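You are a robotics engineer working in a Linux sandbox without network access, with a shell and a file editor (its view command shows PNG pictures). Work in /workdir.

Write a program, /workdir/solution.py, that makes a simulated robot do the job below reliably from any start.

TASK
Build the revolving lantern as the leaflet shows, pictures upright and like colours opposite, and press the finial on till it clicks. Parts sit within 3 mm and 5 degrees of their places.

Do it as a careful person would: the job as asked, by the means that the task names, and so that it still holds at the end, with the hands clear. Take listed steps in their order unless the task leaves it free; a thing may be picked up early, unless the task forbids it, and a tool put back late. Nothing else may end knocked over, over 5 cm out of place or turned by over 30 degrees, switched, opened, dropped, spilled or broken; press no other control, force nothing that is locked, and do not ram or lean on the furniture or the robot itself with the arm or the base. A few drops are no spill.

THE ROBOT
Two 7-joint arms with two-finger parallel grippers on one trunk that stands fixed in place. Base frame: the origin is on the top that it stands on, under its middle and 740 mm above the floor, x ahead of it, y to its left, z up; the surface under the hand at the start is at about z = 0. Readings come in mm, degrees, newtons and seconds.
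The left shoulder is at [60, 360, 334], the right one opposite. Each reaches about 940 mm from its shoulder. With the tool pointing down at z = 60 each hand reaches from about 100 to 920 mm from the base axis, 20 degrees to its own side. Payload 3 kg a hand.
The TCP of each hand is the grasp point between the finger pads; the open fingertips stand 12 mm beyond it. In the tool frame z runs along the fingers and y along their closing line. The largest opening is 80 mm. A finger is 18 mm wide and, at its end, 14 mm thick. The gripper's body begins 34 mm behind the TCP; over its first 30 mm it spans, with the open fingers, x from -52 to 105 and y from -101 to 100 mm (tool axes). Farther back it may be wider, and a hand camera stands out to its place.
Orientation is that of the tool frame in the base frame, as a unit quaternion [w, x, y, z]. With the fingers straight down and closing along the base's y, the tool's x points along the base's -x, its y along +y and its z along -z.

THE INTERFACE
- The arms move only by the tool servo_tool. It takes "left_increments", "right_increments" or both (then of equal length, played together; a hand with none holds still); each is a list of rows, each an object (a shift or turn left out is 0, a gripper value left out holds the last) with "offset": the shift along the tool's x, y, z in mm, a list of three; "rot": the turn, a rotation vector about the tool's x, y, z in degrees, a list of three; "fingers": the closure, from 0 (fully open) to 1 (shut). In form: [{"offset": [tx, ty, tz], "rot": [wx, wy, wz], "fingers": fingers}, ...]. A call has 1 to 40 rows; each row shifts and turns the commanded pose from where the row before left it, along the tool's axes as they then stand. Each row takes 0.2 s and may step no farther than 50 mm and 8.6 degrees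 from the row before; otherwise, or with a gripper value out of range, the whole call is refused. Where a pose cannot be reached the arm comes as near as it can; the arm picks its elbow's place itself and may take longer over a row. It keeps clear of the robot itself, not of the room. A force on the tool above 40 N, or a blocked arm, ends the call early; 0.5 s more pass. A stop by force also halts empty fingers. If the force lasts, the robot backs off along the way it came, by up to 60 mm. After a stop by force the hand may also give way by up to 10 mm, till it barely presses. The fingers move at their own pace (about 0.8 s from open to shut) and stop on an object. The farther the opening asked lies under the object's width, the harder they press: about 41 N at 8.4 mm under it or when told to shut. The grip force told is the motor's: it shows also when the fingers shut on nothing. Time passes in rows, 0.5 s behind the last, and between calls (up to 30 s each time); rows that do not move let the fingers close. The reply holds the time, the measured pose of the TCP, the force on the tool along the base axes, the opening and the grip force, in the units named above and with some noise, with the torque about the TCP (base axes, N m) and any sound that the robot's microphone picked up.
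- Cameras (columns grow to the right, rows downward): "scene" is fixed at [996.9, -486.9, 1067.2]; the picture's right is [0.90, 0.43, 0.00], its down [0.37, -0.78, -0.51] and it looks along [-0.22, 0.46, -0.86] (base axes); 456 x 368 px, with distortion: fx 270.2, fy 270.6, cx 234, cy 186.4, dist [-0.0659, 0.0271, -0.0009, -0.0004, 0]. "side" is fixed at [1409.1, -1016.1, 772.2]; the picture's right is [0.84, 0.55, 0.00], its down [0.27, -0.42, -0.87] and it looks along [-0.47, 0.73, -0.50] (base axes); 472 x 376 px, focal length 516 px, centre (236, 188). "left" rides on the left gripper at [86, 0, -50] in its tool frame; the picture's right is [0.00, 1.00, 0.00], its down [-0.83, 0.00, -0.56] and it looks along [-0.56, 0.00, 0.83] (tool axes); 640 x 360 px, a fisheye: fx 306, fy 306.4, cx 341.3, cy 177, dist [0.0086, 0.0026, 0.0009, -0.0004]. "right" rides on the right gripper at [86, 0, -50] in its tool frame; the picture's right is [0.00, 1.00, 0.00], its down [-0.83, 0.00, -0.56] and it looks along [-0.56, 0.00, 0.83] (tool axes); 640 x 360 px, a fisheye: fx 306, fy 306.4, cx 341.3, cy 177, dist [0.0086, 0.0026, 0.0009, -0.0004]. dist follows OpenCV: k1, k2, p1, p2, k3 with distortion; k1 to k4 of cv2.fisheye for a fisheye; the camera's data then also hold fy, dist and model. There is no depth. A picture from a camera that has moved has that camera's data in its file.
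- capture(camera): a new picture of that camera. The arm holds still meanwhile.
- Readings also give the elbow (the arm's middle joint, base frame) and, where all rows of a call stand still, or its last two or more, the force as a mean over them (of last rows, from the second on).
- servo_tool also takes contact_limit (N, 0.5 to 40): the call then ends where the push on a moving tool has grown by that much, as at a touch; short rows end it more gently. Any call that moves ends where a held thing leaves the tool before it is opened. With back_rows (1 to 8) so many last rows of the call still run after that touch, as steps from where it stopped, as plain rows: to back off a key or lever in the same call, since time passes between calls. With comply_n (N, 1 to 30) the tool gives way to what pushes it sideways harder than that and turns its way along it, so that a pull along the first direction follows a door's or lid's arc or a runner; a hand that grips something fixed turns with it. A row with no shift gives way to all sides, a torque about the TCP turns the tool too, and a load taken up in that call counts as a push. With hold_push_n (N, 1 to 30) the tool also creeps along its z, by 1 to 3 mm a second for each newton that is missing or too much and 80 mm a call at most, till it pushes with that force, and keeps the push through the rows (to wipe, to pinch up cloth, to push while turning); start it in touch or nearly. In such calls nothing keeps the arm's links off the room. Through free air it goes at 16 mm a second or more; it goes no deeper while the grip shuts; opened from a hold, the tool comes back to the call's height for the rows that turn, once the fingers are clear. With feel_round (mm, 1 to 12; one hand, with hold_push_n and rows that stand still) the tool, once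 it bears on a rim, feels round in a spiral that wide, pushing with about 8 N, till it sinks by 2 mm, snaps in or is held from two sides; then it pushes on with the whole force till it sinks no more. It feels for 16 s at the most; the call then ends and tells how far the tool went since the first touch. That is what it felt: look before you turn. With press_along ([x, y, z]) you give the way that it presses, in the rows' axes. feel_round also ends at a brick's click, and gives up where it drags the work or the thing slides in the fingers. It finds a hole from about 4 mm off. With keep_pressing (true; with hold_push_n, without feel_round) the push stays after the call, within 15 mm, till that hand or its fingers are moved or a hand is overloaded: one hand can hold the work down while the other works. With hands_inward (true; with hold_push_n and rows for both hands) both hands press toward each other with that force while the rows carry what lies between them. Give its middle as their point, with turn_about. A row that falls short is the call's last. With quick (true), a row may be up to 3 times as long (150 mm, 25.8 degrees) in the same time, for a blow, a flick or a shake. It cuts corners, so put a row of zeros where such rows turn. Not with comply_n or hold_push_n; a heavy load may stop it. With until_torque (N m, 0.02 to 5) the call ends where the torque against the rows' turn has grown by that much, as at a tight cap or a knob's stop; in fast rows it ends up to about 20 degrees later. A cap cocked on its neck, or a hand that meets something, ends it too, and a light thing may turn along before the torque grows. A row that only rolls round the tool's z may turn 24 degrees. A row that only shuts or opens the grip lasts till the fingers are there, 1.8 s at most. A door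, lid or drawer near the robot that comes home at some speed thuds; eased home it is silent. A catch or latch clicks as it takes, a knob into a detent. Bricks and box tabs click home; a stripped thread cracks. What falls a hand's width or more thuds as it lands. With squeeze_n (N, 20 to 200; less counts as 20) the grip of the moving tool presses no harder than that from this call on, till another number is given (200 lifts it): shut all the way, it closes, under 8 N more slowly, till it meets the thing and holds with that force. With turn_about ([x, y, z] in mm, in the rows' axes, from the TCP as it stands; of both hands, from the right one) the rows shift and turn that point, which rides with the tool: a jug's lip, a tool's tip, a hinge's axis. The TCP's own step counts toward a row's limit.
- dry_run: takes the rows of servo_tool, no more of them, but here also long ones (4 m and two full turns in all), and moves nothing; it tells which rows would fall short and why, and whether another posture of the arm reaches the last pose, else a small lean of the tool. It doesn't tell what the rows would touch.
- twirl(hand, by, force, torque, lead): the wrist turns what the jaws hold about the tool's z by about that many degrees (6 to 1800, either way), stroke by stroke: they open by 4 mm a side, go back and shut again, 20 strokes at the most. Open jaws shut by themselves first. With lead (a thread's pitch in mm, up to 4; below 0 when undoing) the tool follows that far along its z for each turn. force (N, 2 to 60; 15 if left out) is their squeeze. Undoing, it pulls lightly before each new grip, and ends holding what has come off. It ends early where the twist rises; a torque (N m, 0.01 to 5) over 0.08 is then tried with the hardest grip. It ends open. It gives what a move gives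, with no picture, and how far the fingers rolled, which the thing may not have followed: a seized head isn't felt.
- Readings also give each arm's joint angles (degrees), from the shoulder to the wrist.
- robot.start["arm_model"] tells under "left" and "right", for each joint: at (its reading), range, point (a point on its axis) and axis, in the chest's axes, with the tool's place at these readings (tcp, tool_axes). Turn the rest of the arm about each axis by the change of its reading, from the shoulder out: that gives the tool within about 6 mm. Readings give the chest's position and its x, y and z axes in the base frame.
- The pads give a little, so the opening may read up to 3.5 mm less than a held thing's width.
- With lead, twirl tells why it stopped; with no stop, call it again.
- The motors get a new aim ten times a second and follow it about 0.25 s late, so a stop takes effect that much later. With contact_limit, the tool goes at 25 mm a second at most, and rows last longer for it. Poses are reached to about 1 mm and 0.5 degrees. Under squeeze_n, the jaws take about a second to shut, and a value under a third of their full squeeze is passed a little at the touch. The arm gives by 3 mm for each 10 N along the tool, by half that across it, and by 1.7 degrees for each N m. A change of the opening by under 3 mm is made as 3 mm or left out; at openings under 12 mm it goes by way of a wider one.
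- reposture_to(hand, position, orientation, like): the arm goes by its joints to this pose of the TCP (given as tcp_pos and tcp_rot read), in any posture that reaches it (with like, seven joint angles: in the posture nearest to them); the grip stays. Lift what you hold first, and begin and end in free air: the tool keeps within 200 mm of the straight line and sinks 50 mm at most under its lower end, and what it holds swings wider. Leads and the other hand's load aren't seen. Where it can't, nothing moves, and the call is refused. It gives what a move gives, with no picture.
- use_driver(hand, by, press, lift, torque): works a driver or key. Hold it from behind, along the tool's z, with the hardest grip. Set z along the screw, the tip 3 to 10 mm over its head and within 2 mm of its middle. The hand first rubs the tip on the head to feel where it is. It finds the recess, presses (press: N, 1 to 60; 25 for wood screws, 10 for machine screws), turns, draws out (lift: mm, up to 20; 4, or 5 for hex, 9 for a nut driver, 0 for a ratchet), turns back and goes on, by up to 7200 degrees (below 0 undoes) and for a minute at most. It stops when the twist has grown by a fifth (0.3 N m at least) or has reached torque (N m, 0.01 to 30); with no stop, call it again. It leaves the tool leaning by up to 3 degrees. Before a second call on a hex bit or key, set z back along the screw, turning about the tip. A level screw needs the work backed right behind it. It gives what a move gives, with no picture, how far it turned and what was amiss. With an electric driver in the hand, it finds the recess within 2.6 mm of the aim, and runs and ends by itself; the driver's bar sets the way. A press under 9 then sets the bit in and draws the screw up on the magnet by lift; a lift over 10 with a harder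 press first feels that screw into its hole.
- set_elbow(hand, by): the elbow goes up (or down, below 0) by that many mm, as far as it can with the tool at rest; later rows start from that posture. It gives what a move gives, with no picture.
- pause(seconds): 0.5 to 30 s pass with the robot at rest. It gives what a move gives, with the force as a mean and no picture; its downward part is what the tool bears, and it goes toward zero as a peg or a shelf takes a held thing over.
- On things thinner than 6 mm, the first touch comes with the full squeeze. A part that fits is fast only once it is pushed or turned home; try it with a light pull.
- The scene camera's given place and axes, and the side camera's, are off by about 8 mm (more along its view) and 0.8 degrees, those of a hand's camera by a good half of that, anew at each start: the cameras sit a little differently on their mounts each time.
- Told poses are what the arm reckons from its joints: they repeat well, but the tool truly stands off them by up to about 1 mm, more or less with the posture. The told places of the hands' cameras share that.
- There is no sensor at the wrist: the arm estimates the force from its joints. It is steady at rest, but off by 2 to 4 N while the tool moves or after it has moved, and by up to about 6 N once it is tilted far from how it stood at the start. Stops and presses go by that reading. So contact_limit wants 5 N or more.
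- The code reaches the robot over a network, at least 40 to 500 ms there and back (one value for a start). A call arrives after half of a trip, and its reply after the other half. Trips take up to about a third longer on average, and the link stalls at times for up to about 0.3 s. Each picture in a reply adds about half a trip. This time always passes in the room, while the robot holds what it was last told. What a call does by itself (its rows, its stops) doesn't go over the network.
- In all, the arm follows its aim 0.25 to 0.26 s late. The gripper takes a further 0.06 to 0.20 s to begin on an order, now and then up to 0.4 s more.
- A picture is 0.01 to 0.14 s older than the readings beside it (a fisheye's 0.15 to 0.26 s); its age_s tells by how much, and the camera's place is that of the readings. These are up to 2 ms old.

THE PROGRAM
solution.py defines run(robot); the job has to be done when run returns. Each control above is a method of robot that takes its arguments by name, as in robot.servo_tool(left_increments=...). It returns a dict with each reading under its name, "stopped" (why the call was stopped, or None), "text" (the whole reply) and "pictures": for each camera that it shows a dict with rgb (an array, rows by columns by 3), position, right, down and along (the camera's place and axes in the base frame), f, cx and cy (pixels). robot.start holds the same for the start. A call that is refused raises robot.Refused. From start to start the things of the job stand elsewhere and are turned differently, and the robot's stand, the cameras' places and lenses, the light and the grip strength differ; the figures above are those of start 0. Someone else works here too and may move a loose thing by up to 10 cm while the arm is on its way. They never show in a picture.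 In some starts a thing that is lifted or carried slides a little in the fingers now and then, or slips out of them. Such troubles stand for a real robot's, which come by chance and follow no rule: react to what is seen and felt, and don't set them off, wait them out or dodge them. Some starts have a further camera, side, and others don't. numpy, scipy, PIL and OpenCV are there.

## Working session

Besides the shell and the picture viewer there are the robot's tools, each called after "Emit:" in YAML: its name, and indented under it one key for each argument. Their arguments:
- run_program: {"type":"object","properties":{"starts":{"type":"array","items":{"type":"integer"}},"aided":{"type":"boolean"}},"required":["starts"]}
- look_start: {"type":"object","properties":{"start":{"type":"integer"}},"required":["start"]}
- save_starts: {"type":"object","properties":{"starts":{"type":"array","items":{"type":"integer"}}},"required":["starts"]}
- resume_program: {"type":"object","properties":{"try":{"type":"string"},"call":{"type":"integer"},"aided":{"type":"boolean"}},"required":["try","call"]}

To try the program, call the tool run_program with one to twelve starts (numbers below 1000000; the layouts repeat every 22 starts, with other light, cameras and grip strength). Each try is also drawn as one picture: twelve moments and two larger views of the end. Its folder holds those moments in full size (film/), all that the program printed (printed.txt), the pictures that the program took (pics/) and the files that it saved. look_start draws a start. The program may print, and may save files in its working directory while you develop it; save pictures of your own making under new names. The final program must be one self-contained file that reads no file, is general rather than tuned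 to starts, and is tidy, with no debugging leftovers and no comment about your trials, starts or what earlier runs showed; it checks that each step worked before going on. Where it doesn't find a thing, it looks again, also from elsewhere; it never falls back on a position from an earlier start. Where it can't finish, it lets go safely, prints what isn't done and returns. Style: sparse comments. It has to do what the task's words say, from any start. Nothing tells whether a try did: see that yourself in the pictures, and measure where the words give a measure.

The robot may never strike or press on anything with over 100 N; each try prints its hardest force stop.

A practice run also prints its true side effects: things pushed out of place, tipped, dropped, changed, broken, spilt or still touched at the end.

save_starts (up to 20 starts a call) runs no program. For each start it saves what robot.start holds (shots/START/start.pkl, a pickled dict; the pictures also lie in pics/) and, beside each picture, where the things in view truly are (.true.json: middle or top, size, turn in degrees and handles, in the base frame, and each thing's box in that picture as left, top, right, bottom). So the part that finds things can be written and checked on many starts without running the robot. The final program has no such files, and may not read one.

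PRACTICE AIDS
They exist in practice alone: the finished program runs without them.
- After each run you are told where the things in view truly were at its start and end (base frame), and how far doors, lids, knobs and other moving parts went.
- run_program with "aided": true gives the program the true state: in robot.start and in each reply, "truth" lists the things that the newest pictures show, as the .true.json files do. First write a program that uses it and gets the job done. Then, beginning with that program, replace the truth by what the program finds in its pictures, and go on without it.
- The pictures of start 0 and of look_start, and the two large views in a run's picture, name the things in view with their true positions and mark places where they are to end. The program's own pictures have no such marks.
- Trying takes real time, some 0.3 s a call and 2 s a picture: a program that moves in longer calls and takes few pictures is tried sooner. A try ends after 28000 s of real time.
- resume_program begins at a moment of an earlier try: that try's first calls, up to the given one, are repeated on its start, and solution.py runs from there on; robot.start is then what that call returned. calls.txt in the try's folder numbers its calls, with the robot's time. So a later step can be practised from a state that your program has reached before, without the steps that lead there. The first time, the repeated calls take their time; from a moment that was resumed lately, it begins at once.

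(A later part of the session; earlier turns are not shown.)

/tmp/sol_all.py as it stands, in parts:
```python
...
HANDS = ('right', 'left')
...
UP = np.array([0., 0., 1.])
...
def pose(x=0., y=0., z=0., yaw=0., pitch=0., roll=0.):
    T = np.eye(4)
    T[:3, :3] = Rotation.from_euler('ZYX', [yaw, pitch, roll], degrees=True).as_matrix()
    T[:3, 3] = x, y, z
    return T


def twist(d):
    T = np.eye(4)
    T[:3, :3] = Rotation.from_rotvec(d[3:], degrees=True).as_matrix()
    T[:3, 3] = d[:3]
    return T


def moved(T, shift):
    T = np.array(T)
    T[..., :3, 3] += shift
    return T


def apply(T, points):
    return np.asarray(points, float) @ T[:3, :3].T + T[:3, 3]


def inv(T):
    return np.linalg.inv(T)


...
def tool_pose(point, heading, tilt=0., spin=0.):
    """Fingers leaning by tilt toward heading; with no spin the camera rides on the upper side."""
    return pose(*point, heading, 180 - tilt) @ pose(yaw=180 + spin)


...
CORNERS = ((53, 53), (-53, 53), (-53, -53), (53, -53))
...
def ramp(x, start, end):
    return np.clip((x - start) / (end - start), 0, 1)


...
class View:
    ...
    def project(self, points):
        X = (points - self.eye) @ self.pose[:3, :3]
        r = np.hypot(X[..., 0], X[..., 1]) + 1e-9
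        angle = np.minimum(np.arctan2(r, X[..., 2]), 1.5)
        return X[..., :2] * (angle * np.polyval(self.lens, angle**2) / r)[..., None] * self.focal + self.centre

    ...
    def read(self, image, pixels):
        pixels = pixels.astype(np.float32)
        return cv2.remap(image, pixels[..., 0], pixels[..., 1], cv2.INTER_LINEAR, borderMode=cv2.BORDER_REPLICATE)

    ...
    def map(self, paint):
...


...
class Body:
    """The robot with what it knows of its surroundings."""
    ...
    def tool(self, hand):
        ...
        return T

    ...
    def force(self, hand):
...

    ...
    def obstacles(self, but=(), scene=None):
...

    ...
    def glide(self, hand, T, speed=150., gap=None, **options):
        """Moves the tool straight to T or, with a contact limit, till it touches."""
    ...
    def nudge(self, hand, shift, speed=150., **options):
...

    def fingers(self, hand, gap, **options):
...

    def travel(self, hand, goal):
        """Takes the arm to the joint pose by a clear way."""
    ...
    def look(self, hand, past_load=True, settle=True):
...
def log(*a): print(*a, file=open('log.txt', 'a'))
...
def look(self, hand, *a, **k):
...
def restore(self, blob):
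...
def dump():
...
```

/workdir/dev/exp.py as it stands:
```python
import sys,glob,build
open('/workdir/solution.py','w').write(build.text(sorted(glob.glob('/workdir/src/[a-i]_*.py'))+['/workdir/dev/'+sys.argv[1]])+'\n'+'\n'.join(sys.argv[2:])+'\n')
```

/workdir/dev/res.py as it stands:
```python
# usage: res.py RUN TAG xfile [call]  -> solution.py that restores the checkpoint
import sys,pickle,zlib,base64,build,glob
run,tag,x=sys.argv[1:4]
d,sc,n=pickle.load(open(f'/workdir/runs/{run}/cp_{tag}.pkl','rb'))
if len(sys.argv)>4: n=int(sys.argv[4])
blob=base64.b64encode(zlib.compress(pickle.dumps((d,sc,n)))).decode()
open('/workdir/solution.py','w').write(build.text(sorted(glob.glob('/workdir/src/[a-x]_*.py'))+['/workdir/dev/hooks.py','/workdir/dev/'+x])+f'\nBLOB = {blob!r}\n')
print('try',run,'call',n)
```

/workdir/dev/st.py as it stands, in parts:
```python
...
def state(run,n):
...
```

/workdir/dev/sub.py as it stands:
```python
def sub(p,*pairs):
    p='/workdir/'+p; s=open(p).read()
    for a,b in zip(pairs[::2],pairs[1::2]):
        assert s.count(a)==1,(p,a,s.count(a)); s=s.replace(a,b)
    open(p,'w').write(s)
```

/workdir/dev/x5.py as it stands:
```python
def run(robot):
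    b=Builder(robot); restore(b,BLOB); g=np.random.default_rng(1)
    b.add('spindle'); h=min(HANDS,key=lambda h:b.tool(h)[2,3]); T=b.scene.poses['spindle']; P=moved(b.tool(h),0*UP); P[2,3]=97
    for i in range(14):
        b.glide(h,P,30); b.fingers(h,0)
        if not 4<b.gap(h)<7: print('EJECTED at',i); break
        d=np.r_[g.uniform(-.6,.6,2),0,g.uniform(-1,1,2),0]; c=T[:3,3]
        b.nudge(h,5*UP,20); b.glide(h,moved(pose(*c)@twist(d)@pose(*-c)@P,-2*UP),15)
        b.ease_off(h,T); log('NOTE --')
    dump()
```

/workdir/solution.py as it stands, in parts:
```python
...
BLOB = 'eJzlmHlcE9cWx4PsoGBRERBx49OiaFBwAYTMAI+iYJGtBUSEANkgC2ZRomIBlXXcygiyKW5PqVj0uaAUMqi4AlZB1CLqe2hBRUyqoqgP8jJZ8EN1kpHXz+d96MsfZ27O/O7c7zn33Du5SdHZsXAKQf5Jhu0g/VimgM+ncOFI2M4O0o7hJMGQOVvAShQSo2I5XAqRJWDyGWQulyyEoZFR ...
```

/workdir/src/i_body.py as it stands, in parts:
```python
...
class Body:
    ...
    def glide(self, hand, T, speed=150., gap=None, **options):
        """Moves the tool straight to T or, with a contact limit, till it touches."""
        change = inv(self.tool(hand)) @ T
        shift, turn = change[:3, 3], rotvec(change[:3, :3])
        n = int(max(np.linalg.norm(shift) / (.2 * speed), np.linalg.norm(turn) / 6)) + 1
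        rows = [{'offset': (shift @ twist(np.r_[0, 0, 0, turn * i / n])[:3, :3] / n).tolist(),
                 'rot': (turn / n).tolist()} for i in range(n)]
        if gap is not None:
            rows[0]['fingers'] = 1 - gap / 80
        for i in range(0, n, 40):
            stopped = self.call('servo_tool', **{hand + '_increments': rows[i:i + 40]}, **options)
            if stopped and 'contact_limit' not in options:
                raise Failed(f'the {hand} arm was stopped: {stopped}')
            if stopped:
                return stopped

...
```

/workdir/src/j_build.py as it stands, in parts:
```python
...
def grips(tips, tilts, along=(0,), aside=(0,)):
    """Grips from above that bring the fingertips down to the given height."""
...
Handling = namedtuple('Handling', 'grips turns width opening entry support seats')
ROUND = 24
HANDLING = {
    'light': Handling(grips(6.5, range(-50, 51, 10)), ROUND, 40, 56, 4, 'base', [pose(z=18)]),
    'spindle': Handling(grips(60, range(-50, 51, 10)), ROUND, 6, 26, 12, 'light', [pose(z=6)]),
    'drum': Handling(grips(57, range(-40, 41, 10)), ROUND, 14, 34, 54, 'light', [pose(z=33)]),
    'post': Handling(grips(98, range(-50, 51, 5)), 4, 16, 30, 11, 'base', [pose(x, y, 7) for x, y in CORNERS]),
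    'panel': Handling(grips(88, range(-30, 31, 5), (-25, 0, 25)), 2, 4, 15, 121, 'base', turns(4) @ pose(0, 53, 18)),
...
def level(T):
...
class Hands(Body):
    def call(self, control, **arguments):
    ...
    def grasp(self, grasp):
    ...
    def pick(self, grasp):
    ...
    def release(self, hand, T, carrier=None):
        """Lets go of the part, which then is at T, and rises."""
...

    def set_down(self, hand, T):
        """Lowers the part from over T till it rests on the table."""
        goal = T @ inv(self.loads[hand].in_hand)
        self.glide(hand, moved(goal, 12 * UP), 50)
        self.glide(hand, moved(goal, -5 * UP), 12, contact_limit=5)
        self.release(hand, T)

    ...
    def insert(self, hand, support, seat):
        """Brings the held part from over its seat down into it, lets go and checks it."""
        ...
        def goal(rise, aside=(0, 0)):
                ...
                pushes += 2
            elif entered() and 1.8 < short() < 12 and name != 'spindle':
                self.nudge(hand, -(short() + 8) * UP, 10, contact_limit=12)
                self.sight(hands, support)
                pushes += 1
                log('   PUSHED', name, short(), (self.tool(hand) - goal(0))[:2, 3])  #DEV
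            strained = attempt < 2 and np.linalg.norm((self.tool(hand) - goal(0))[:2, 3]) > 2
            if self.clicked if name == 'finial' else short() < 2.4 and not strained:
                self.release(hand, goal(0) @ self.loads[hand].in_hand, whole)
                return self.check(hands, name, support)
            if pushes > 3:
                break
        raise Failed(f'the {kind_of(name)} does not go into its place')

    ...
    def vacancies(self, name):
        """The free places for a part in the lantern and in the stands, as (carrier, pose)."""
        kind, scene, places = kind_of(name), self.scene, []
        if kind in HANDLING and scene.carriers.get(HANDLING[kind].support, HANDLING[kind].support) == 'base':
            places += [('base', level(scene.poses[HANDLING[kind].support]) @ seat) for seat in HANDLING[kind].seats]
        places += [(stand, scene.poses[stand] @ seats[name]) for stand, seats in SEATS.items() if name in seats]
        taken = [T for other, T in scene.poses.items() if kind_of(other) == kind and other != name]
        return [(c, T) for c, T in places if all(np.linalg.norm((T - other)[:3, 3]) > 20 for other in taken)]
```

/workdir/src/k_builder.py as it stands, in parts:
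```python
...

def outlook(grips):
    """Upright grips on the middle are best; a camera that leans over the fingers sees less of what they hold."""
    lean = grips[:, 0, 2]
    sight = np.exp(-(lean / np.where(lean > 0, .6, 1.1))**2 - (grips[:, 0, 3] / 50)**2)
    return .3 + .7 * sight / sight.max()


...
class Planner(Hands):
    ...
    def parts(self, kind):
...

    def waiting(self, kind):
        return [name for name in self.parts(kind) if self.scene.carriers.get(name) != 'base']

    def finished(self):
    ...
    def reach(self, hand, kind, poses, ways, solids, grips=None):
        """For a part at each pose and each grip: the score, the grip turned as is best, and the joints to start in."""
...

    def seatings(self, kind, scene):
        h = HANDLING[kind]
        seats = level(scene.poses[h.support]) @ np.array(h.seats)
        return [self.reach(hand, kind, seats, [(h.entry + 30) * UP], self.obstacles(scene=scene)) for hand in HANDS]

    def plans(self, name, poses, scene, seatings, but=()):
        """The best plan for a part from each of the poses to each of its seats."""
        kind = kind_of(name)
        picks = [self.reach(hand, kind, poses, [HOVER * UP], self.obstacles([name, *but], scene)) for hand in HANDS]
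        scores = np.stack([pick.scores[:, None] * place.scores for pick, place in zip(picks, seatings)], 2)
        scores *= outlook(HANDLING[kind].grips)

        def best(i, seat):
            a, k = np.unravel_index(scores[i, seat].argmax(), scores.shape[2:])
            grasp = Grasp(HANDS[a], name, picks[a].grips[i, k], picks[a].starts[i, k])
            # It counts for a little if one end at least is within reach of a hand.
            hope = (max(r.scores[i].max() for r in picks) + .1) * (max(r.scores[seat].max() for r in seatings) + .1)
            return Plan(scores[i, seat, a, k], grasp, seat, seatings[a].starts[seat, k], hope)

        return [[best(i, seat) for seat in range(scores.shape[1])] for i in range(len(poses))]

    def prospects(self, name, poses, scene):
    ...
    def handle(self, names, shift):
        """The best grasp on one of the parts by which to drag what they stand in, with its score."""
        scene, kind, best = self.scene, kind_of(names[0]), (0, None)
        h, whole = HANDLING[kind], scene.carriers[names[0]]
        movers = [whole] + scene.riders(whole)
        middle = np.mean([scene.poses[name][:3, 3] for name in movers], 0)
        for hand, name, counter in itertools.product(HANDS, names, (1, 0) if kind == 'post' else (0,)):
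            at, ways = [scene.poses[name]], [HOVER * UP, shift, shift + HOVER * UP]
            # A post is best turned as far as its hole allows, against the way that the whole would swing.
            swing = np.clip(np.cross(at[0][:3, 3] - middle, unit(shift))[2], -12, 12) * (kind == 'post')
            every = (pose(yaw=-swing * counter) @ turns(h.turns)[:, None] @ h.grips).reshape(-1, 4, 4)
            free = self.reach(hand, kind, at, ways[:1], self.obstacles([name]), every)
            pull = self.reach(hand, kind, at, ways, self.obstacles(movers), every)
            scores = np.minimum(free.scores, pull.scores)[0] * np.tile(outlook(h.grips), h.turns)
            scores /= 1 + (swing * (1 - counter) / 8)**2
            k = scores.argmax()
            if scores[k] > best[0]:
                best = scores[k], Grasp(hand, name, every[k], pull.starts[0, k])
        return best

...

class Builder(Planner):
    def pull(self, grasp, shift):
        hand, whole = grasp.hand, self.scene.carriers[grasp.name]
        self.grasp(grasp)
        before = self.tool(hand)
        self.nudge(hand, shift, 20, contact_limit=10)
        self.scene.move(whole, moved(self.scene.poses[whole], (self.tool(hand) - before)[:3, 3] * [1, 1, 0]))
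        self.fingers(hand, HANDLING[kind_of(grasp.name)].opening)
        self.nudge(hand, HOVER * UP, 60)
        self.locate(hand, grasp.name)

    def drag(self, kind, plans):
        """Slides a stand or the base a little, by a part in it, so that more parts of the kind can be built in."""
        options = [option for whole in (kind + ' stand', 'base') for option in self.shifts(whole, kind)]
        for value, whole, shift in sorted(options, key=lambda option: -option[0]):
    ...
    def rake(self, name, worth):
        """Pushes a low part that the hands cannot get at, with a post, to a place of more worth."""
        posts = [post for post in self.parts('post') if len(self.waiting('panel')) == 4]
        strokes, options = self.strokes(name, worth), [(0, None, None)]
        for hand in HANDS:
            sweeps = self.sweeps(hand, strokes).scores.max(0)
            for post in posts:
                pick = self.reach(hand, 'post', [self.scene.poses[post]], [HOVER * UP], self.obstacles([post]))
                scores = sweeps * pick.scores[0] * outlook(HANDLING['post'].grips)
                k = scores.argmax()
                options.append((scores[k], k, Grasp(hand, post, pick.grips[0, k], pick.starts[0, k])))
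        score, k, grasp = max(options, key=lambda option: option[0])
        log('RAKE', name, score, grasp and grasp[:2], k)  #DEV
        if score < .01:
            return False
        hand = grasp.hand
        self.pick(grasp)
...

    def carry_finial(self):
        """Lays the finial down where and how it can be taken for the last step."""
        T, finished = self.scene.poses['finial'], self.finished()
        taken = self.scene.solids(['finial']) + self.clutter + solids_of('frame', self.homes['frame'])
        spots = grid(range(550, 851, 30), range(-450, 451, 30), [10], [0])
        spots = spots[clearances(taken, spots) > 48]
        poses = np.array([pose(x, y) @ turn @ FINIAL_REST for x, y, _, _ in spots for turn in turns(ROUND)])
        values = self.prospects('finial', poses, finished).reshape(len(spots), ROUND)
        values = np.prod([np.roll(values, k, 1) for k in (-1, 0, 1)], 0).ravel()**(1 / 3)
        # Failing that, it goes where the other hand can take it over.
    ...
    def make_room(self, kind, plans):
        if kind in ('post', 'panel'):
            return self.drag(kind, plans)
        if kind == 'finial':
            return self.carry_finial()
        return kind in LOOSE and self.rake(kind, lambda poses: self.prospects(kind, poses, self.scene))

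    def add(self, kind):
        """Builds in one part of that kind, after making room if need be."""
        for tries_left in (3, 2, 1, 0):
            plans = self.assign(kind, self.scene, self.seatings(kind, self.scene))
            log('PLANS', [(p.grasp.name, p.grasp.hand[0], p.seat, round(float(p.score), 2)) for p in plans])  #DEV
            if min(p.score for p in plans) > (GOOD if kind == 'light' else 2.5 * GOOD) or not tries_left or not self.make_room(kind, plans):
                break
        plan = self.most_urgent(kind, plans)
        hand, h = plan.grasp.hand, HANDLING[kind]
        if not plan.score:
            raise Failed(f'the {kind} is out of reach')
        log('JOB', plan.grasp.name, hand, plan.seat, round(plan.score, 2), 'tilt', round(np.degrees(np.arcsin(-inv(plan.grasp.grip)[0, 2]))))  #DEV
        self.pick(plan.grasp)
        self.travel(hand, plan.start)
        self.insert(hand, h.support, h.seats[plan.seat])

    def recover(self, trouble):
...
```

```bash
cd /workdir/dev && python - <<'E'
from sub import sub
sub('src/j_build.py',
"'spindle': Handling(grips(60, range(-50, 51, 10)),", "'spindle': Handling(grips(60, range(-45, 46, 5)),",
"""    def set_down(self, hand, T):""",
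'''    def ease_off(self, hand, T):
        """The spindle may spring out of its seat as the jaws open: they slide down it till the palm holds it."""
        def room():
            return apply(inv(self.tool(hand)) @ T, (0, 0, 81))[2] + 34

        self.fingers(hand, 0, squeeze_n=20)
        for limit, speed in ((34, 10), (40, 15), (40, 25), (40, 25)):
            if room() > 2.5:
                self.nudge(hand, -(room() + 35) * UP, speed, contact_limit=limit)
                log('NOTE room', round(room(), 1), self.state[hand + '_gripper_force'])  #DEV
        self.nudge(hand, -2 * UP, 10)
        self.nudge(hand, -2 * UP, 50, gap=14)
        self.call('pause', seconds=1)
        self.nudge(hand, 7 * UP, 2, squeeze_n=200)

    def set_down(self, hand, T):''',
"""                self.release(hand, goal(0) @ self.loads[hand].in_hand, whole)
""",
"""                T = goal(0) @ self.loads[hand].in_hand
                if name == 'spindle' and whole == 'base':
                    self.ease_off(hand, T)
                self.release(hand, T, whole)
""")
sub('src/k_builder.py',
'''def outlook(grips):
    """Upright grips on the middle are best; a camera that leans over the fingers sees less of what they hold."""
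    lean = grips[:, 0, 2]
    sight = np.exp(-(lean / np.where(lean > 0, .6, 1.1))**2 - (grips[:, 0, 3] / 50)**2)
    return .3 + .7 * sight / sight.max()
''','''def outlook(kind):
    """Upright grips on the middle are best; a camera that leans over the fingers sees less of what they hold."""
    lean, aside = HANDLING[kind].grips[:, 0, 2:].T
    sight = np.exp(-(lean / np.where(lean > 0, .6, 1.1))**2 - (aside / 50)**2)
    misses_palm = (kind == 'spindle') * ramp(np.abs(lean), .27, .42)
    return (.3 + .7 * sight / sight.max()) * (1 - .85 * misses_palm)
''',
"scores *= outlook(HANDLING[kind].grips)","scores *= outlook(kind)",
"np.tile(outlook(h.grips), h.turns)","np.tile(outlook(kind), h.turns)",
"outlook(HANDLING['post'].grips)","outlook('post')",
"""        return [self.reach(hand, kind, seats, [(h.entry + 30) * UP], self.obstacles(scene=scene)) for hand in HANDS]""",
"""        ways = [(h.entry + 30) * UP] + [-27 * UP] * (kind == 'spindle')
        return [self.reach(hand, kind, seats, ways, self.obstacles(scene=scene)) for hand in HANDS]""")
E
python res.py 026_start42 light0 x5.py
```

```text
try 026_start42 call 140
```

Emit:
resume_program:
  try: "026_start42"
  call: 140

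```text
start 42: the program ran to its end; ended at 298 s after 57 calls; force stops 3, the hardest at 44 N; side effects: none; picture: runs/043_start42/film.png
truly, at the start (base frame, mm): lantern base middle [737.0, 15.0, 11.0], turned 89.0 degrees; lantern light middle [878.0, -51.0, 9.0], turned -69.0 degrees; spindle middle [708.0, 139.0, 47.0], turned 66.0 degrees; paper drum middle [887.0, 97.0, 36.0], turned 122.0 degrees; grooved post middle [725.0, 176.0, 73.0], turned 66.0 degrees; grooved post middle [741.0, 212.0, 73.0], turned 66.0 degrees; grooved post middle [757.0, 249.0, 73.0], turned 66.0 degrees; grooved post middle [773.0, 285.0, 73.0], turned 66.0 degrees; yellow lantern panel middle [817.0, 433.0, 63.0], turned 101.0 degrees; pink lantern panel middle [784.0, 427.0, 63.0], turned 101.0 degrees; yellow lantern panel middle [747.0, 420.0, 63.0], turned 101.0 degrees; pink lantern panel middle [709.0, 413.0, 63.0], turned 101.0 degrees; top frame middle [841.0, -395.0, 14.0], turned 1.0 degrees; lantern roof middle [753.0, -187.0, 31.0], turned -85.0 degrees; finial middle [888.0, 223.0, 9.0], turned -118.0 degrees; beater middle [405.0, -194.0, 63.0], turned -90.0 degrees
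truly, at the end (base frame, mm): lantern base middle [709.0, 10.0, 11.0], turned 89.0 degrees; lantern light middle [709.0, 11.0, 27.0], turned -126.0 degrees; spindle middle [761.0, 6.0, 28.0], turned -151.0 degrees; paper drum middle [887.0, 97.0, 36.0], turned 122.0 degrees; grooved post middle [724.0, 176.0, 73.0], turned 66.0 degrees; grooved post middle [741.0, 212.0, 73.0], turned 66.0 degrees; grooved post middle [757.0, 249.0, 73.0], turned 66.0 degrees; grooved post middle [774.0, 285.0, 73.0], turned 66.0 degrees; yellow lantern panel middle [817.0, 433.0, 63.0], turned 101.0 degrees; pink lantern panel middle [784.0, 427.0, 63.0], turned 101.0 degrees; yellow lantern panel middle [747.0, 420.0, 63.0], turned 101.0 degrees; pink lantern panel middle [709.0, 413.0, 63.0], turned 101.0 degrees; top frame middle [841.0, -395.0, 14.0], turned 1.0 degrees; lantern roof middle [753.0, -187.0, 31.0], turned -85.0 degrees; finial middle [888.0, 223.0, 9.0], turned -118.0 degrees; post stand middle [741.0, 212.0, 9.0], turned 66.0 degrees
EJECTED at 1
```

```bash
cd /workdir && grep -v " fit \|view" runs/043_start42/log.txt | sed -e "s/'contact_limit'/cl/" | cut -c1-200 | sed -n '1,2p;20,70p'
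```

```text
PLANS [('spindle', 'l', 0, 0.67)]
JOB spindle left 0 0.67 tilt -15
  [156 235.4] repos l  p[757.6   3.8 189.9] F[-1.1 -0.5 -0.1] M[ 0.16 -0.06  0.36] g4.7  
  [157 236.4] repos l  p[739.5  13.9 140. ] F[ 0.2 -0.6 -1. ] M[ 0.18 -0.07  0.4 ] g4.7  
NOTE witness 0.73 [  -0.   -319.5   116.29]
ROUTE right 25 1
  [158 239.7] repos r  p[ 739.5 -206.9  195.9] F[0.3 0.9 0.2] M[ 0.16  0.17 -0.24] g55.8  
  [159 240.8] pause r  p[ 739.5 -206.9  196. ] F[0.3 0.9 0.2] M[ 0.17  0.16 -0.22] g55.8  
  [162 243.1] servo l  p[737.5  14.8 118.2] F[-0.5  0.3  0.6] M[ 0.03 -0.04  0.56] g4.7  
  [163 244.1] pause l  p[737.5  14.7 118.4] F[-0.5  0.3  0.5] M[ 0.03 -0.04  0.56] g4.7  
  [166 246.2] servo l  p[737.5  15.4 112.6] F[ 0.4 -1.3  1. ] M[0.22 0.15 0.38] g4.7  
  [167 247.9] servo l {cl: 7} p[738.3  15.6  97.7] F[-0.6 -1.5  3.7] M[0.36 0.09 0.46] g4.7  
  [168 249.0] pause l  p[738.3  15.5  97.7] F[-0.6 -1.6  3.4] M[0.35 0.07 0.47] g4.7  
   SHORT spindle 0.12137183762223458 [0.48 0.3 ]
  [171 250.9] servo l {'squeeze_n': 20} p[738.3  15.5  97.7] F[-0.5 -1.6  3.3] M[0.36 0.1  0.47] g5.1  
  [172 254.4] servo l {cl: 34} p[742.5  13.3  95.7] F[-2.3  0.9  2.6] M[ 0.13 -0.14  0.43] g5.9 stopped in row 15 (left hand): the force on the tool changed by as much as  
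NOTE room 24.4 24.2
  [173 258.4] servo l {cl: 40} p[744.7  11.2  70.8] F[-2.4  1.8  5.3] M[ 0.13 -0.14  0.38] g5.9 stopped in row 18 (left hand): the force on the tool passed its limit at 44 
NOTE room -0.1 21.2
  [174 259.4] servo l  p[744.9  11.2  70.7] F[-3.   2.8  7.9] M[ 0.17 -0.13  0.37] g5.9  
  [175 260.6] servo l  p[745.3  10.8  70.5] F[-2.7  0.2 10. ] M[ 0.2  -0.28  0.48] g13.7  
  [176 262.2] pause l  p[745.3  10.8  70.5] F[-2.7  0.3 10.1] M[ 0.2  -0.27  0.48] g13.7  
  [177 266.4] servo l {'squeeze_n': 200} p[744.5  12.   72.7] F[-0.9 -2.1 -2.9] M[ 0.38 -0.2   0.25] g13.7  
  [178 267.3] servo l  p[744.5  11.9  72.7] F[-0.9 -2.  -2.8] M[ 0.36 -0.2   0.24] g25.7  
  [179 268.7] servo l  p[744.1  12.  117.8] F[-0.3 -0.2 -1.5] M[ 0.2  -0.01  0.06] g25.7  
  [180 269.8] pause l  p[744.1  11.7 117.8] F[-0.5 -0.2 -1.4] M[ 0.21 -0.03  0.06] g25.7  
   CHECK 0.67 [ 0.52 -0.55  0.16] 0.16476278222379118
  [183 271.8] servo l  p[743.9  11.4  97.4] F[-0.1 -1.1 -0.2] M[ 0.16 -0.08  0.46] g25.7  
  [184 272.9] servo l  p[743.9  11.5  97.4] F[ 0.1 -1.1 -0.1] M[ 0.18 -0.06  0.46] g5.5  
  [185 273.9] servo l  p[743.9  11.8 101.7] F[ 0.  -1.5 -1.9] M[ 0.17 -0.11  0.35] g5.5  
  [186 275.1] servo l  p[745.9  12.6  97.3] F[-1.3 -0.8  2.7] M[0.17 0.08 0.45] g5.5  
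  [187 276.3] servo l {'squeeze_n': 20} p[746.   12.4  97.3] F[-1.4 -0.2  3.1] M[0.2  0.07 0.45] g5.5  
  [188 279.6] servo l {cl: 34} p[750.4  11.   96.2] F[-0.4 -0.3  3.2] M[0.29 0.   0.37] g5.9 stopped in row 13 (left hand): the force on the tool changed by as much as  
NOTE room 23.2 22.0
  [189 282.1] servo l {cl: 40} p[752.1  10.3  83.5] F[-0.6 -3.2  1.4] M[ 0.38 -0.04  0.34] g5.9 stopped in row 10 (left hand): the force on the tool passed its limit at 40 
NOTE room 10.5 21.3
  [190 284.1] servo l {cl: 40} p[757.8   8.7  82.5] F[-1.1 -1.1  2.9] M[ 0.32 -0.03  0.48] g5.9 stopped in row 8 (left hand): the force on the tool passed its limit at 43  
NOTE room 7.7 21.3
  [191 286.6] servo l {cl: 40} p[757.2   8.1  38.8] F[-0.6 -1.3  3.1] M[ 0.29 -0.02  0.43] g5.1  
NOTE room -33.7 18.0
  [192 287.4] servo l  p[757.2   8.2  37.2] F[-0.8 -0.8  2.7] M[0.15 0.   0.53] g5.1  
  [193 288.7] servo l  p[757.2   8.1  35.1] F[-1.7 -0.8 -0.1] M[ 0.28 -0.25  0.54] g14.0  
  [194 290.2] pause l  p[757.2   8.1  35.1] F[-1.6 -0.8  0. ] M[ 0.29 -0.23  0.55] g14.0  
  [195 294.4] servo l {'squeeze_n': 200} p[756.3   8.5  42.3] F[ 0.7 -1.2  0.1] M[0.06 0.02 0.38] g14.0  
NOTE --
  [196 297.0] servo l  p[744.7  11.6  96.7] F[ 0.1  0.2 -0.3] M[ 0.09 -0.05  0.23] g14.0  
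  [197 298.1] servo l  p[744.8  11.6  96.7] F[ 0.   0.2 -0.2] M[ 0.09 -0.06  0.24] g0.0  
```

View /workdir/runs/043_start42/film.png

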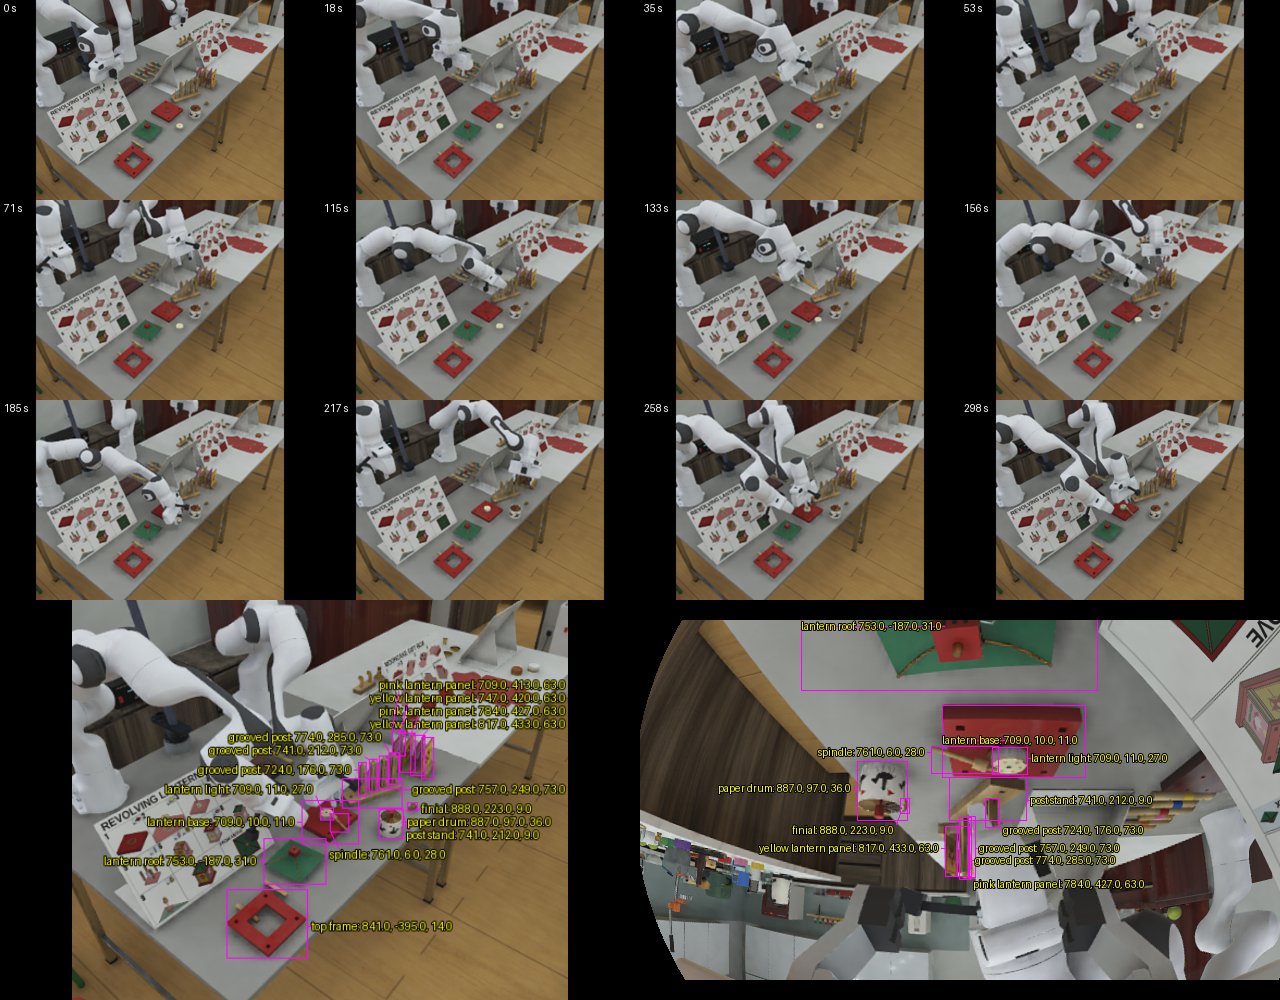

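```bash
cd /workdir && cat > dev/e16.py <<'E'
def log(*a): pass
def run(robot):
    b=Body(robot); h=min(HANDS,key=lambda h:b.tool(h)[2,3]); P=b.tool(h); g=np.random.default_rng(0); keep=[]
    def st(): return f"{b.gap(h)}/{b.state[h+'_gripper_force']}"
    for gap in (5.7,5.5,5.6,5.8,5.4):
        out=[]
        for i in range(4):
            b.fingers(h,16); b.glide(h,moved(P,np.r_[g.uniform(-.7,.7,2),0]),10); b.fingers(h,0); out.append('|'+st()); b.fingers(h,gap); out.append(st())
            r=b.nudge(h,9*UP,15,contact_limit=20); out.append(st()+'L'*bool(r))
            v=b.look(h,settle=False); p=v.project(apply(P,(0,0,0))*[1,1,0]+[0,0,35]); keep.append(cv2.resize(cv2.getRectSubPix(v.rgb,(130,130),tuple(map(float,p)))[:,:,::-1],(180,180)))
            k=keep+[keep[0]*0]*(-len(keep)%8); cv2.imwrite('sheet.png',np.vstack([np.hstack(k[i:i+8]) for i in range(0,len(k),8)]))
            r=b.nudge(h,-9*UP,15,contact_limit=20); out.append(st()+'L'*bool(r))
            if b.state[h+'_gripper_force']<10:
                r=b.nudge(h,-6*UP,15,contact_limit=20); out.append(f'F{b.force(h)[2]}'+'L'*bool(r))
        print(gap,*out)
E
python dev/exp.py e16.py; grep "^  \[15[0-5] " runs/043_start42/log.txt | cut -c1-120
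```

```text
  [150 227.1] servo l {'contact_limit': 8} p[708.6 140.1  79.7] F[-0.2  1.4  1.3] M[-0.14 -0.12  0.33] g25.7  
  [151 228.3] servo l  p[708.7 140.1  79.7] F[-0.1  1.5  1.6] M[-0.15 -0.14  0.33] g4.7  
  [152 229.9] servo l  p[708.5 140.3 104.2] F[ 1.   0.6 -3.2] M[0.15 0.14 0.01] g4.7  
  [153 231.0] servo l  p[708.4 139.5 139.7] F[ 0.2  0.2 -1.1] M[-0.13  0.02  0.09] g4.7  
  [154 232.1] repos l  p[707.  138.3 199.4] F[-0.6 -1.  -1.8] M[0.19 0.03 0.3 ] g4.7  
  [155 233.7] repos l  p[728.4  89.6 145.5] F[ 1.1  1.  -1.9] M[0.02 0.05 0.37] g4.7  
```

Emit:
resume_program:
  try: "043_start42"
  call: 150

```text
start 42: the program ran to its end; ended at 396 s after 159 calls; force stops 0; side effects: lt spindle is still touched; picture: runs/044_start42/film.png
truly, at the start (base frame, mm): lantern base middle [737.0, 15.0, 11.0], turned 89.0 degrees; lantern light middle [878.0, -51.0, 9.0], turned -69.0 degrees; spindle middle [708.0, 139.0, 47.0], turned 66.0 degrees; paper drum middle [887.0, 97.0, 36.0], turned 122.0 degrees; grooved post middle [725.0, 176.0, 73.0], turned 66.0 degrees; grooved post middle [741.0, 212.0, 73.0], turned 66.0 degrees; grooved post middle [757.0, 249.0, 73.0], turned 66.0 degrees; grooved post middle [773.0, 285.0, 73.0], turned 66.0 degrees; yellow lantern panel middle [817.0, 433.0, 63.0], turned 101.0 degrees; pink lantern panel middle [784.0, 427.0, 63.0], turned 101.0 degrees; yellow lantern panel middle [747.0, 420.0, 63.0], turned 101.0 degrees; pink lantern panel middle [709.0, 413.0, 63.0], turned 101.0 degrees; top frame middle [841.0, -395.0, 14.0], turned 1.0 degrees; lantern roof middle [753.0, -187.0, 31.0], turned -85.0 degrees; finial middle [888.0, 223.0, 9.0], turned -118.0 degrees; beater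 middle [405.0, -194.0, 63.0], turned -90.0 degrees
truly, at the end (base frame, mm): lantern base middle [737.0, 15.0, 11.0], turned 89.0 degrees; lantern light middle [738.0, 15.0, 27.0], turned -128.0 degrees; spindle middle [709.0, 138.0, 47.0], turned 51.0 degrees; paper drum middle [887.0, 97.0, 36.0], turned 122.0 degrees; grooved post middle [724.0, 176.0, 73.0], turned 66.0 degrees; grooved post middle [741.0, 212.0, 73.0], turned 66.0 degrees; grooved post middle [757.0, 249.0, 73.0], turned 66.0 degrees; grooved post middle [773.0, 285.0, 73.0], turned 66.0 degrees; yellow lantern panel middle [817.0, 433.0, 63.0], turned 101.0 degrees; pink lantern panel middle [784.0, 427.0, 63.0], turned 101.0 degrees; yellow lantern panel middle [747.0, 420.0, 63.0], turned 101.0 degrees; pink lantern panel middle [709.0, 413.0, 63.0], turned 101.0 degrees; top frame middle [841.0, -395.0, 14.0], turned 1.0 degrees; lantern roof middle [753.0, -187.0, 31.0], turned -85.0 degrees; finial middle [888.0, 223.0, 9.0], turned -118.0 degrees; post stand middle [741.0, 212.0, 9.0], turned 66.0 degrees
5.7 |5.1/43.0 5.9/0.6 5.9/1.0 5.9/1.1 F3.1 |5.1/43.4 5.9/0.6 5.9/0.3 5.9/0.6 F2.7 |5.1/42.4 5.9/0.3 5.9/0.7 5.9/0.5 F2.8 |5.1/43.3 5.9/0.6 5.9/0.6 5.9/0.3 F1.9
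5.5 |5.1/42.8 5.9/0.0 5.9/0.0 5.1/38.9 |5.1/42.9 5.9/0.1 5.9/0.1 5.9/0.1 F0.1 |5.1/42.9 5.9/0.1 5.9/0.0 5.9/0.0 F1.0 |5.1/43.0 5.9/0.0 5.9/0.1 5.9/0.0 F0.5
5.6 |5.1/43.1 5.9/0.1 5.9/0.0 5.9/0.1 F0.4 |5.1/43.7 5.9/0.1 5.9/0.1 5.9/0.1 F0.8 |5.1/43.6 5.9/0.1 5.9/0.2 5.9/0.0 F0.2 |5.1/43.0 6.2/0.2 6.2/0.0 6.2/0.1 F-1.3
5.8 |5.1/42.7 5.9/0.0 5.9/0.0 5.9/0.0 F0.7 |5.1/42.7 6.2/0.0 6.2/0.0 6.2/0.0 F2.3 |5.1/42.9 5.9/0.1 5.9/0.1 5.9/0.1 F1.9 |5.1/42.8 5.9/0.1 5.9/0.0 5.9/0.1 F0.8
5.4 |5.1/43.1 5.9/0.0 5.9/0.1 5.9/0.2 F1.2 |5.1/42.9 5.9/0.0 5.9/0.1 5.9/0.1 F-0.1 |5.1/42.9 5.9/0.1 5.9/0.1 5.9/0.1 F-0.1 |5.1/43.2 5.9/0.1 5.9/0.1 5.9/0.0 F-0.5
```

View /workdir/runs/044_start42/sheet.png

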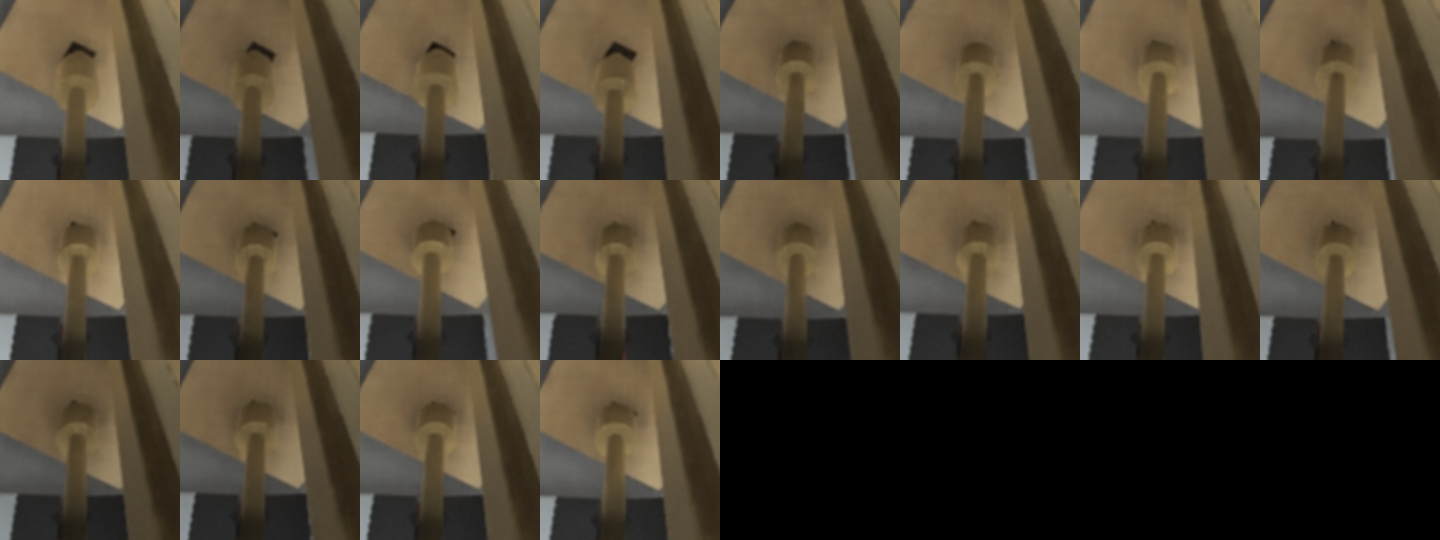

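```bash
cd /workdir/dev && python - <<'E'
from sub import sub
import re
s=open('/workdir/src/j_build.py').read()
a=s.index("    def ease_off("); b=s.index("    def set_down(")
s=s[:a]+'''    def ease_off(self, hand):
        """The spindle may spring out of the light as the jaws open, so the palm holds it down and leaves it slowly."""
        self.nudge(hand, -2.5 * UP, 50, gap=14)
        self.call('pause', seconds=1)
        self.nudge(hand, 7 * UP, 2)

'''+s[b:]
open('/workdir/src/j_build.py','w').write(s)
sub('src/j_build.py',
"'spindle': Handling(grips(60, range(-45, 46, 5)),", "'spindle': Handling(np.vstack([grips(60, range(-50, 51, 10)), PALM_GRIPS]),",
"ROUND = 24\n","ROUND = 24\nPALM_GRIPS = np.array([tool_pose((0, 0, 45.5), 0, tilt) for tilt in range(-15, 16, 5)])\nSPARE_HOLES = np.array([pose(x, y, 6) for x, y in CORNERS])\n",
"""                if name == 'spindle' and whole == 'base':
                    self.ease_off(hand, T)
""","""                if support == 'light' and name == 'spindle' and inv(self.loads[hand].in_hand)[2, 3] < 50:
                    self.ease_off(hand)
""",
"""        places += [(stand, scene""","""        places += [('base', level(scene.poses['base']) @ hole) for hole in SPARE_HOLES if kind == 'spindle']
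        places += [(stand, scene""")
sub('src/k_builder.py',
'''    lean, aside = HANDLING[kind].grips[:, 0, 2:].T
    sight = np.exp(-(lean / np.where(lean > 0, .6, 1.1))**2 - (aside / 50)**2)
    misses_palm = (kind == 'spindle') * ramp(np.abs(lean), .27, .42)
    return (.3 + .7 * sight / sight.max()) * (1 - .85 * misses_palm)
''','''    grips = HANDLING[kind].grips
    lean, shallow = grips[:, 0, 2], (kind == 'spindle') * (grips[:, 2, 3] > 50)
    sight = np.exp(-(lean / np.where(lean > 0, .6, 1.1))**2 - (grips[:, 0, 3] / 50)**2)
    return (.3 + .7 * sight / sight.max()) * (1 - .85 * shallow)
''',
"""        ways = [(h.entry + 30) * UP] + [-27 * UP] * (kind == 'spindle')
        return [self.reach(hand, kind, seats, ways, self.obstacles(scene=scene)) for hand in HANDS]""",
"""        return [self.reach(hand, kind, seats, [(h.entry + 30) * UP], self.obstacles(scene=scene)) for hand in HANDS]""",
"""    def seatings(self, kind, scene):
        h = HANDLING[kind]
        seats = level(scene.poses[h.support]) @ np.array(h.seats)
""","""    def seatings(self, kind, scene, seats=None):
        h = HANDLING[kind]
        seats = level(scene.poses[h.support]) @ np.array(h.seats) if seats is None else seats
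""",
"""    def waiting(self, kind):
        return [name for name in self.parts(kind) if self.scene.carriers.get(name) != 'base']
""","""    def built_in(self, name):
        scene = self.scene
        return scene.carriers.get(name) == 'base' and not (
            name == 'spindle' and np.linalg.norm((scene.poses[name] - scene.poses['base'])[:2, 3]) > 30)

    def waiting(self, kind):
        return [name for name in self.parts(kind) if not self.built_in(name)]
""",
"""    def carry_finial(self):
""",'''    def move_spindle(self, score):
        """Stands the spindle in a post hole of the base, where there is room to grip it down to the palm."""
        holes = level(self.scene.poses['base']) @ SPARE_HOLES
        onward = self.prospects('spindle', holes, self.scene)
        plans = self.plans('spindle', [self.scene.poses['spindle']], self.scene, self.seatings('spindle', self.scene, holes))
        plan = max(plans[0], key=lambda plan: plan.score * onward[plan.seat])
        log('NOTE stage', plan.grasp.hand, plan.seat, round(plan.score / .15, 2), onward.round(2))  #DEV
        if not plan.score or onward[plan.seat] < 1.5 * score:
            return False
        self.carry_out(plan, 'base', SPARE_HOLES)
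        return True

    def carry_finial(self):
''',
"""        if kind == 'finial':
            return self.carry_finial()
""","""        if kind == 'spindle':
            return self.move_spindle(plans[0].score)
        if kind == 'finial':
            return self.carry_finial()
""",
"""        self.pick(plan.grasp)
        self.travel(hand, plan.start)
        self.insert(hand, h.support, h.seats[plan.seat])
""","""        self.carry_out(plan, h.support, h.seats)
""",
"""class Builder(Planner):
""","""class Builder(Planner):
    def carry_out(self, plan, support, seats):
        self.pick(plan.grasp)
        self.travel(plan.grasp.hand, plan.start)
        self.insert(plan.grasp.hand, support, seats[plan.seat])

""",
"""        hand, h = plan.grasp.hand, HANDLING[kind]
""","",
"log('JOB', plan.grasp.name, hand,","log('JOB', plan.grasp.name, plan.grasp.hand,",
"self.carry_out(plan, h.support, h.seats)","self.carry_out(plan, HANDLING[kind].support, HANDLING[kind].seats)")
E
cat > x5.py <<'E'
def run(robot):
    b=Builder(robot); restore(b,BLOB); g=np.random.default_rng(1); out=[]
    b.move_spindle(0); h=min(HANDS,key=lambda h:b.tool(h)[2,3]); T=b.scene.poses['spindle']; P=b.tool(h); P[2,3]=REST[0][2,3]+1
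    for i in range(30):
        b.glide(h,P,30); b.fingers(h,0)
        if not 4<b.gap(h)<7: print('EJECTED at',i); break
        d=np.r_[g.uniform(-.6,.6,2),0,g.uniform(-1,1,2),0]; c=T[:3,3]
        b.nudge(h,5*UP,20); b.glide(h,moved(pose(*c)@twist(d)@pose(*-c)@P,(1,-1.5,-3.5)[i%3]*UP),15); out.append(b.force(h)[2])
        b.fingers(h,26); b.call('pause',seconds=1)
    print(*out); b.nudge(h,45*UP,60); b.add('spindle'); dump()
REST=[]; _rel=Hands.release
def release(self,hand,T,carrier=None): REST.append(self.tool(hand)); _rel(self,hand,T,carrier)
Hands.release=release
E
python res.py 026_start42 light0 x5.py
```

```text
try 026_start42 call 140
```

Emit:
resume_program:
  try: "026_start42"
  call: 140

```text
start 42: the program crashed; ended at 383 s after 145 calls; force stops 0; side effects: none; picture: runs/045_start42/film.png
truly, at the start (base frame, mm): lantern base middle [737.0, 15.0, 11.0], turned 89.0 degrees; lantern light middle [878.0, -51.0, 9.0], turned -69.0 degrees; spindle middle [708.0, 139.0, 47.0], turned 66.0 degrees; paper drum middle [887.0, 97.0, 36.0], turned 122.0 degrees; grooved post middle [725.0, 176.0, 73.0], turned 66.0 degrees; grooved post middle [741.0, 212.0, 73.0], turned 66.0 degrees; grooved post middle [757.0, 249.0, 73.0], turned 66.0 degrees; grooved post middle [773.0, 285.0, 73.0], turned 66.0 degrees; yellow lantern panel middle [817.0, 433.0, 63.0], turned 101.0 degrees; pink lantern panel middle [784.0, 427.0, 63.0], turned 101.0 degrees; yellow lantern panel middle [747.0, 420.0, 63.0], turned 101.0 degrees; pink lantern panel middle [709.0, 413.0, 63.0], turned 101.0 degrees; top frame middle [841.0, -395.0, 14.0], turned 1.0 degrees; lantern roof middle [753.0, -187.0, 31.0], turned -85.0 degrees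; finial middle [888.0, 223.0, 9.0], turned -118.0 degrees; beater middle [405.0, -194.0, 63.0], turned -90.0 degrees
truly, at the end (base frame, mm): lantern base middle [738.0, 14.0, 11.0], turned 90.0 degrees; lantern light middle [738.0, 14.0, 27.0], turned -127.0 degrees; spindle middle [540.0, -130.0, 6.0], turned 70.0 degrees; paper drum middle [887.0, 97.0, 36.0], turned 122.0 degrees; grooved post middle [725.0, 176.0, 73.0], turned 66.0 degrees; grooved post middle [741.0, 212.0, 73.0], turned 66.0 degrees; grooved post middle [757.0, 249.0, 73.0], turned 66.0 degrees; grooved post middle [774.0, 285.0, 73.0], turned 66.0 degrees; yellow lantern panel middle [817.0, 433.0, 63.0], turned 101.0 degrees; pink lantern panel middle [784.0, 427.0, 63.0], turned 101.0 degrees; yellow lantern panel middle [747.0, 420.0, 63.0], turned 101.0 degrees; pink lantern panel middle [709.0, 413.0, 63.0], turned 101.0 degrees; top frame middle [841.0, -395.0, 14.0], turned 1.0 degrees; lantern roof middle [753.0, -187.0, 31.0], turned -85.0 degrees; finial middle [888.0, 223.0, 9.0], turned -118.0 degrees; post stand middle [741.0, 212.0, 9.0], turned 66.0 degrees
EJECTED at 16
0.6 4.0 2.5 0.3 0.6 7.1 -0.6 2.9 6.0 -0.2 3.1 6.0 0.4 3.2 7.1 -0.3
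Traceback (most recent call last):
  File "solution.py", line 1905, in run
    print(*out); b.nudge(h,45*UP,60); b.add('spindle'); dump()
                                      ~~~~~^^^^^^^^^^^
  File "solution.py", line 1780, in add
    self.carry_out(plan, HANDLING[kind].support, HANDLING[kind].seats)
    ~~~~~~~~~~~~~~^^^^^^^^^^^^^^^^^^^^^^^^^^^^^^^^^^^^^^^^^^^^^^^^^^^^
  File "solution.py", line 1630, in carry_out
    self.pick(plan.grasp)
    ~~~~~~~~~^^^^^^^^^^^^
  File "solution.py", line 1229, in pick
    self.grasp(grasp)
    ~~~~~~~~~~^^^^^^^
  File "solution.py", line 1225, in grasp
    raise Missing(name, 'was missed')
<run_path>.Missing: the spindle was missed
```

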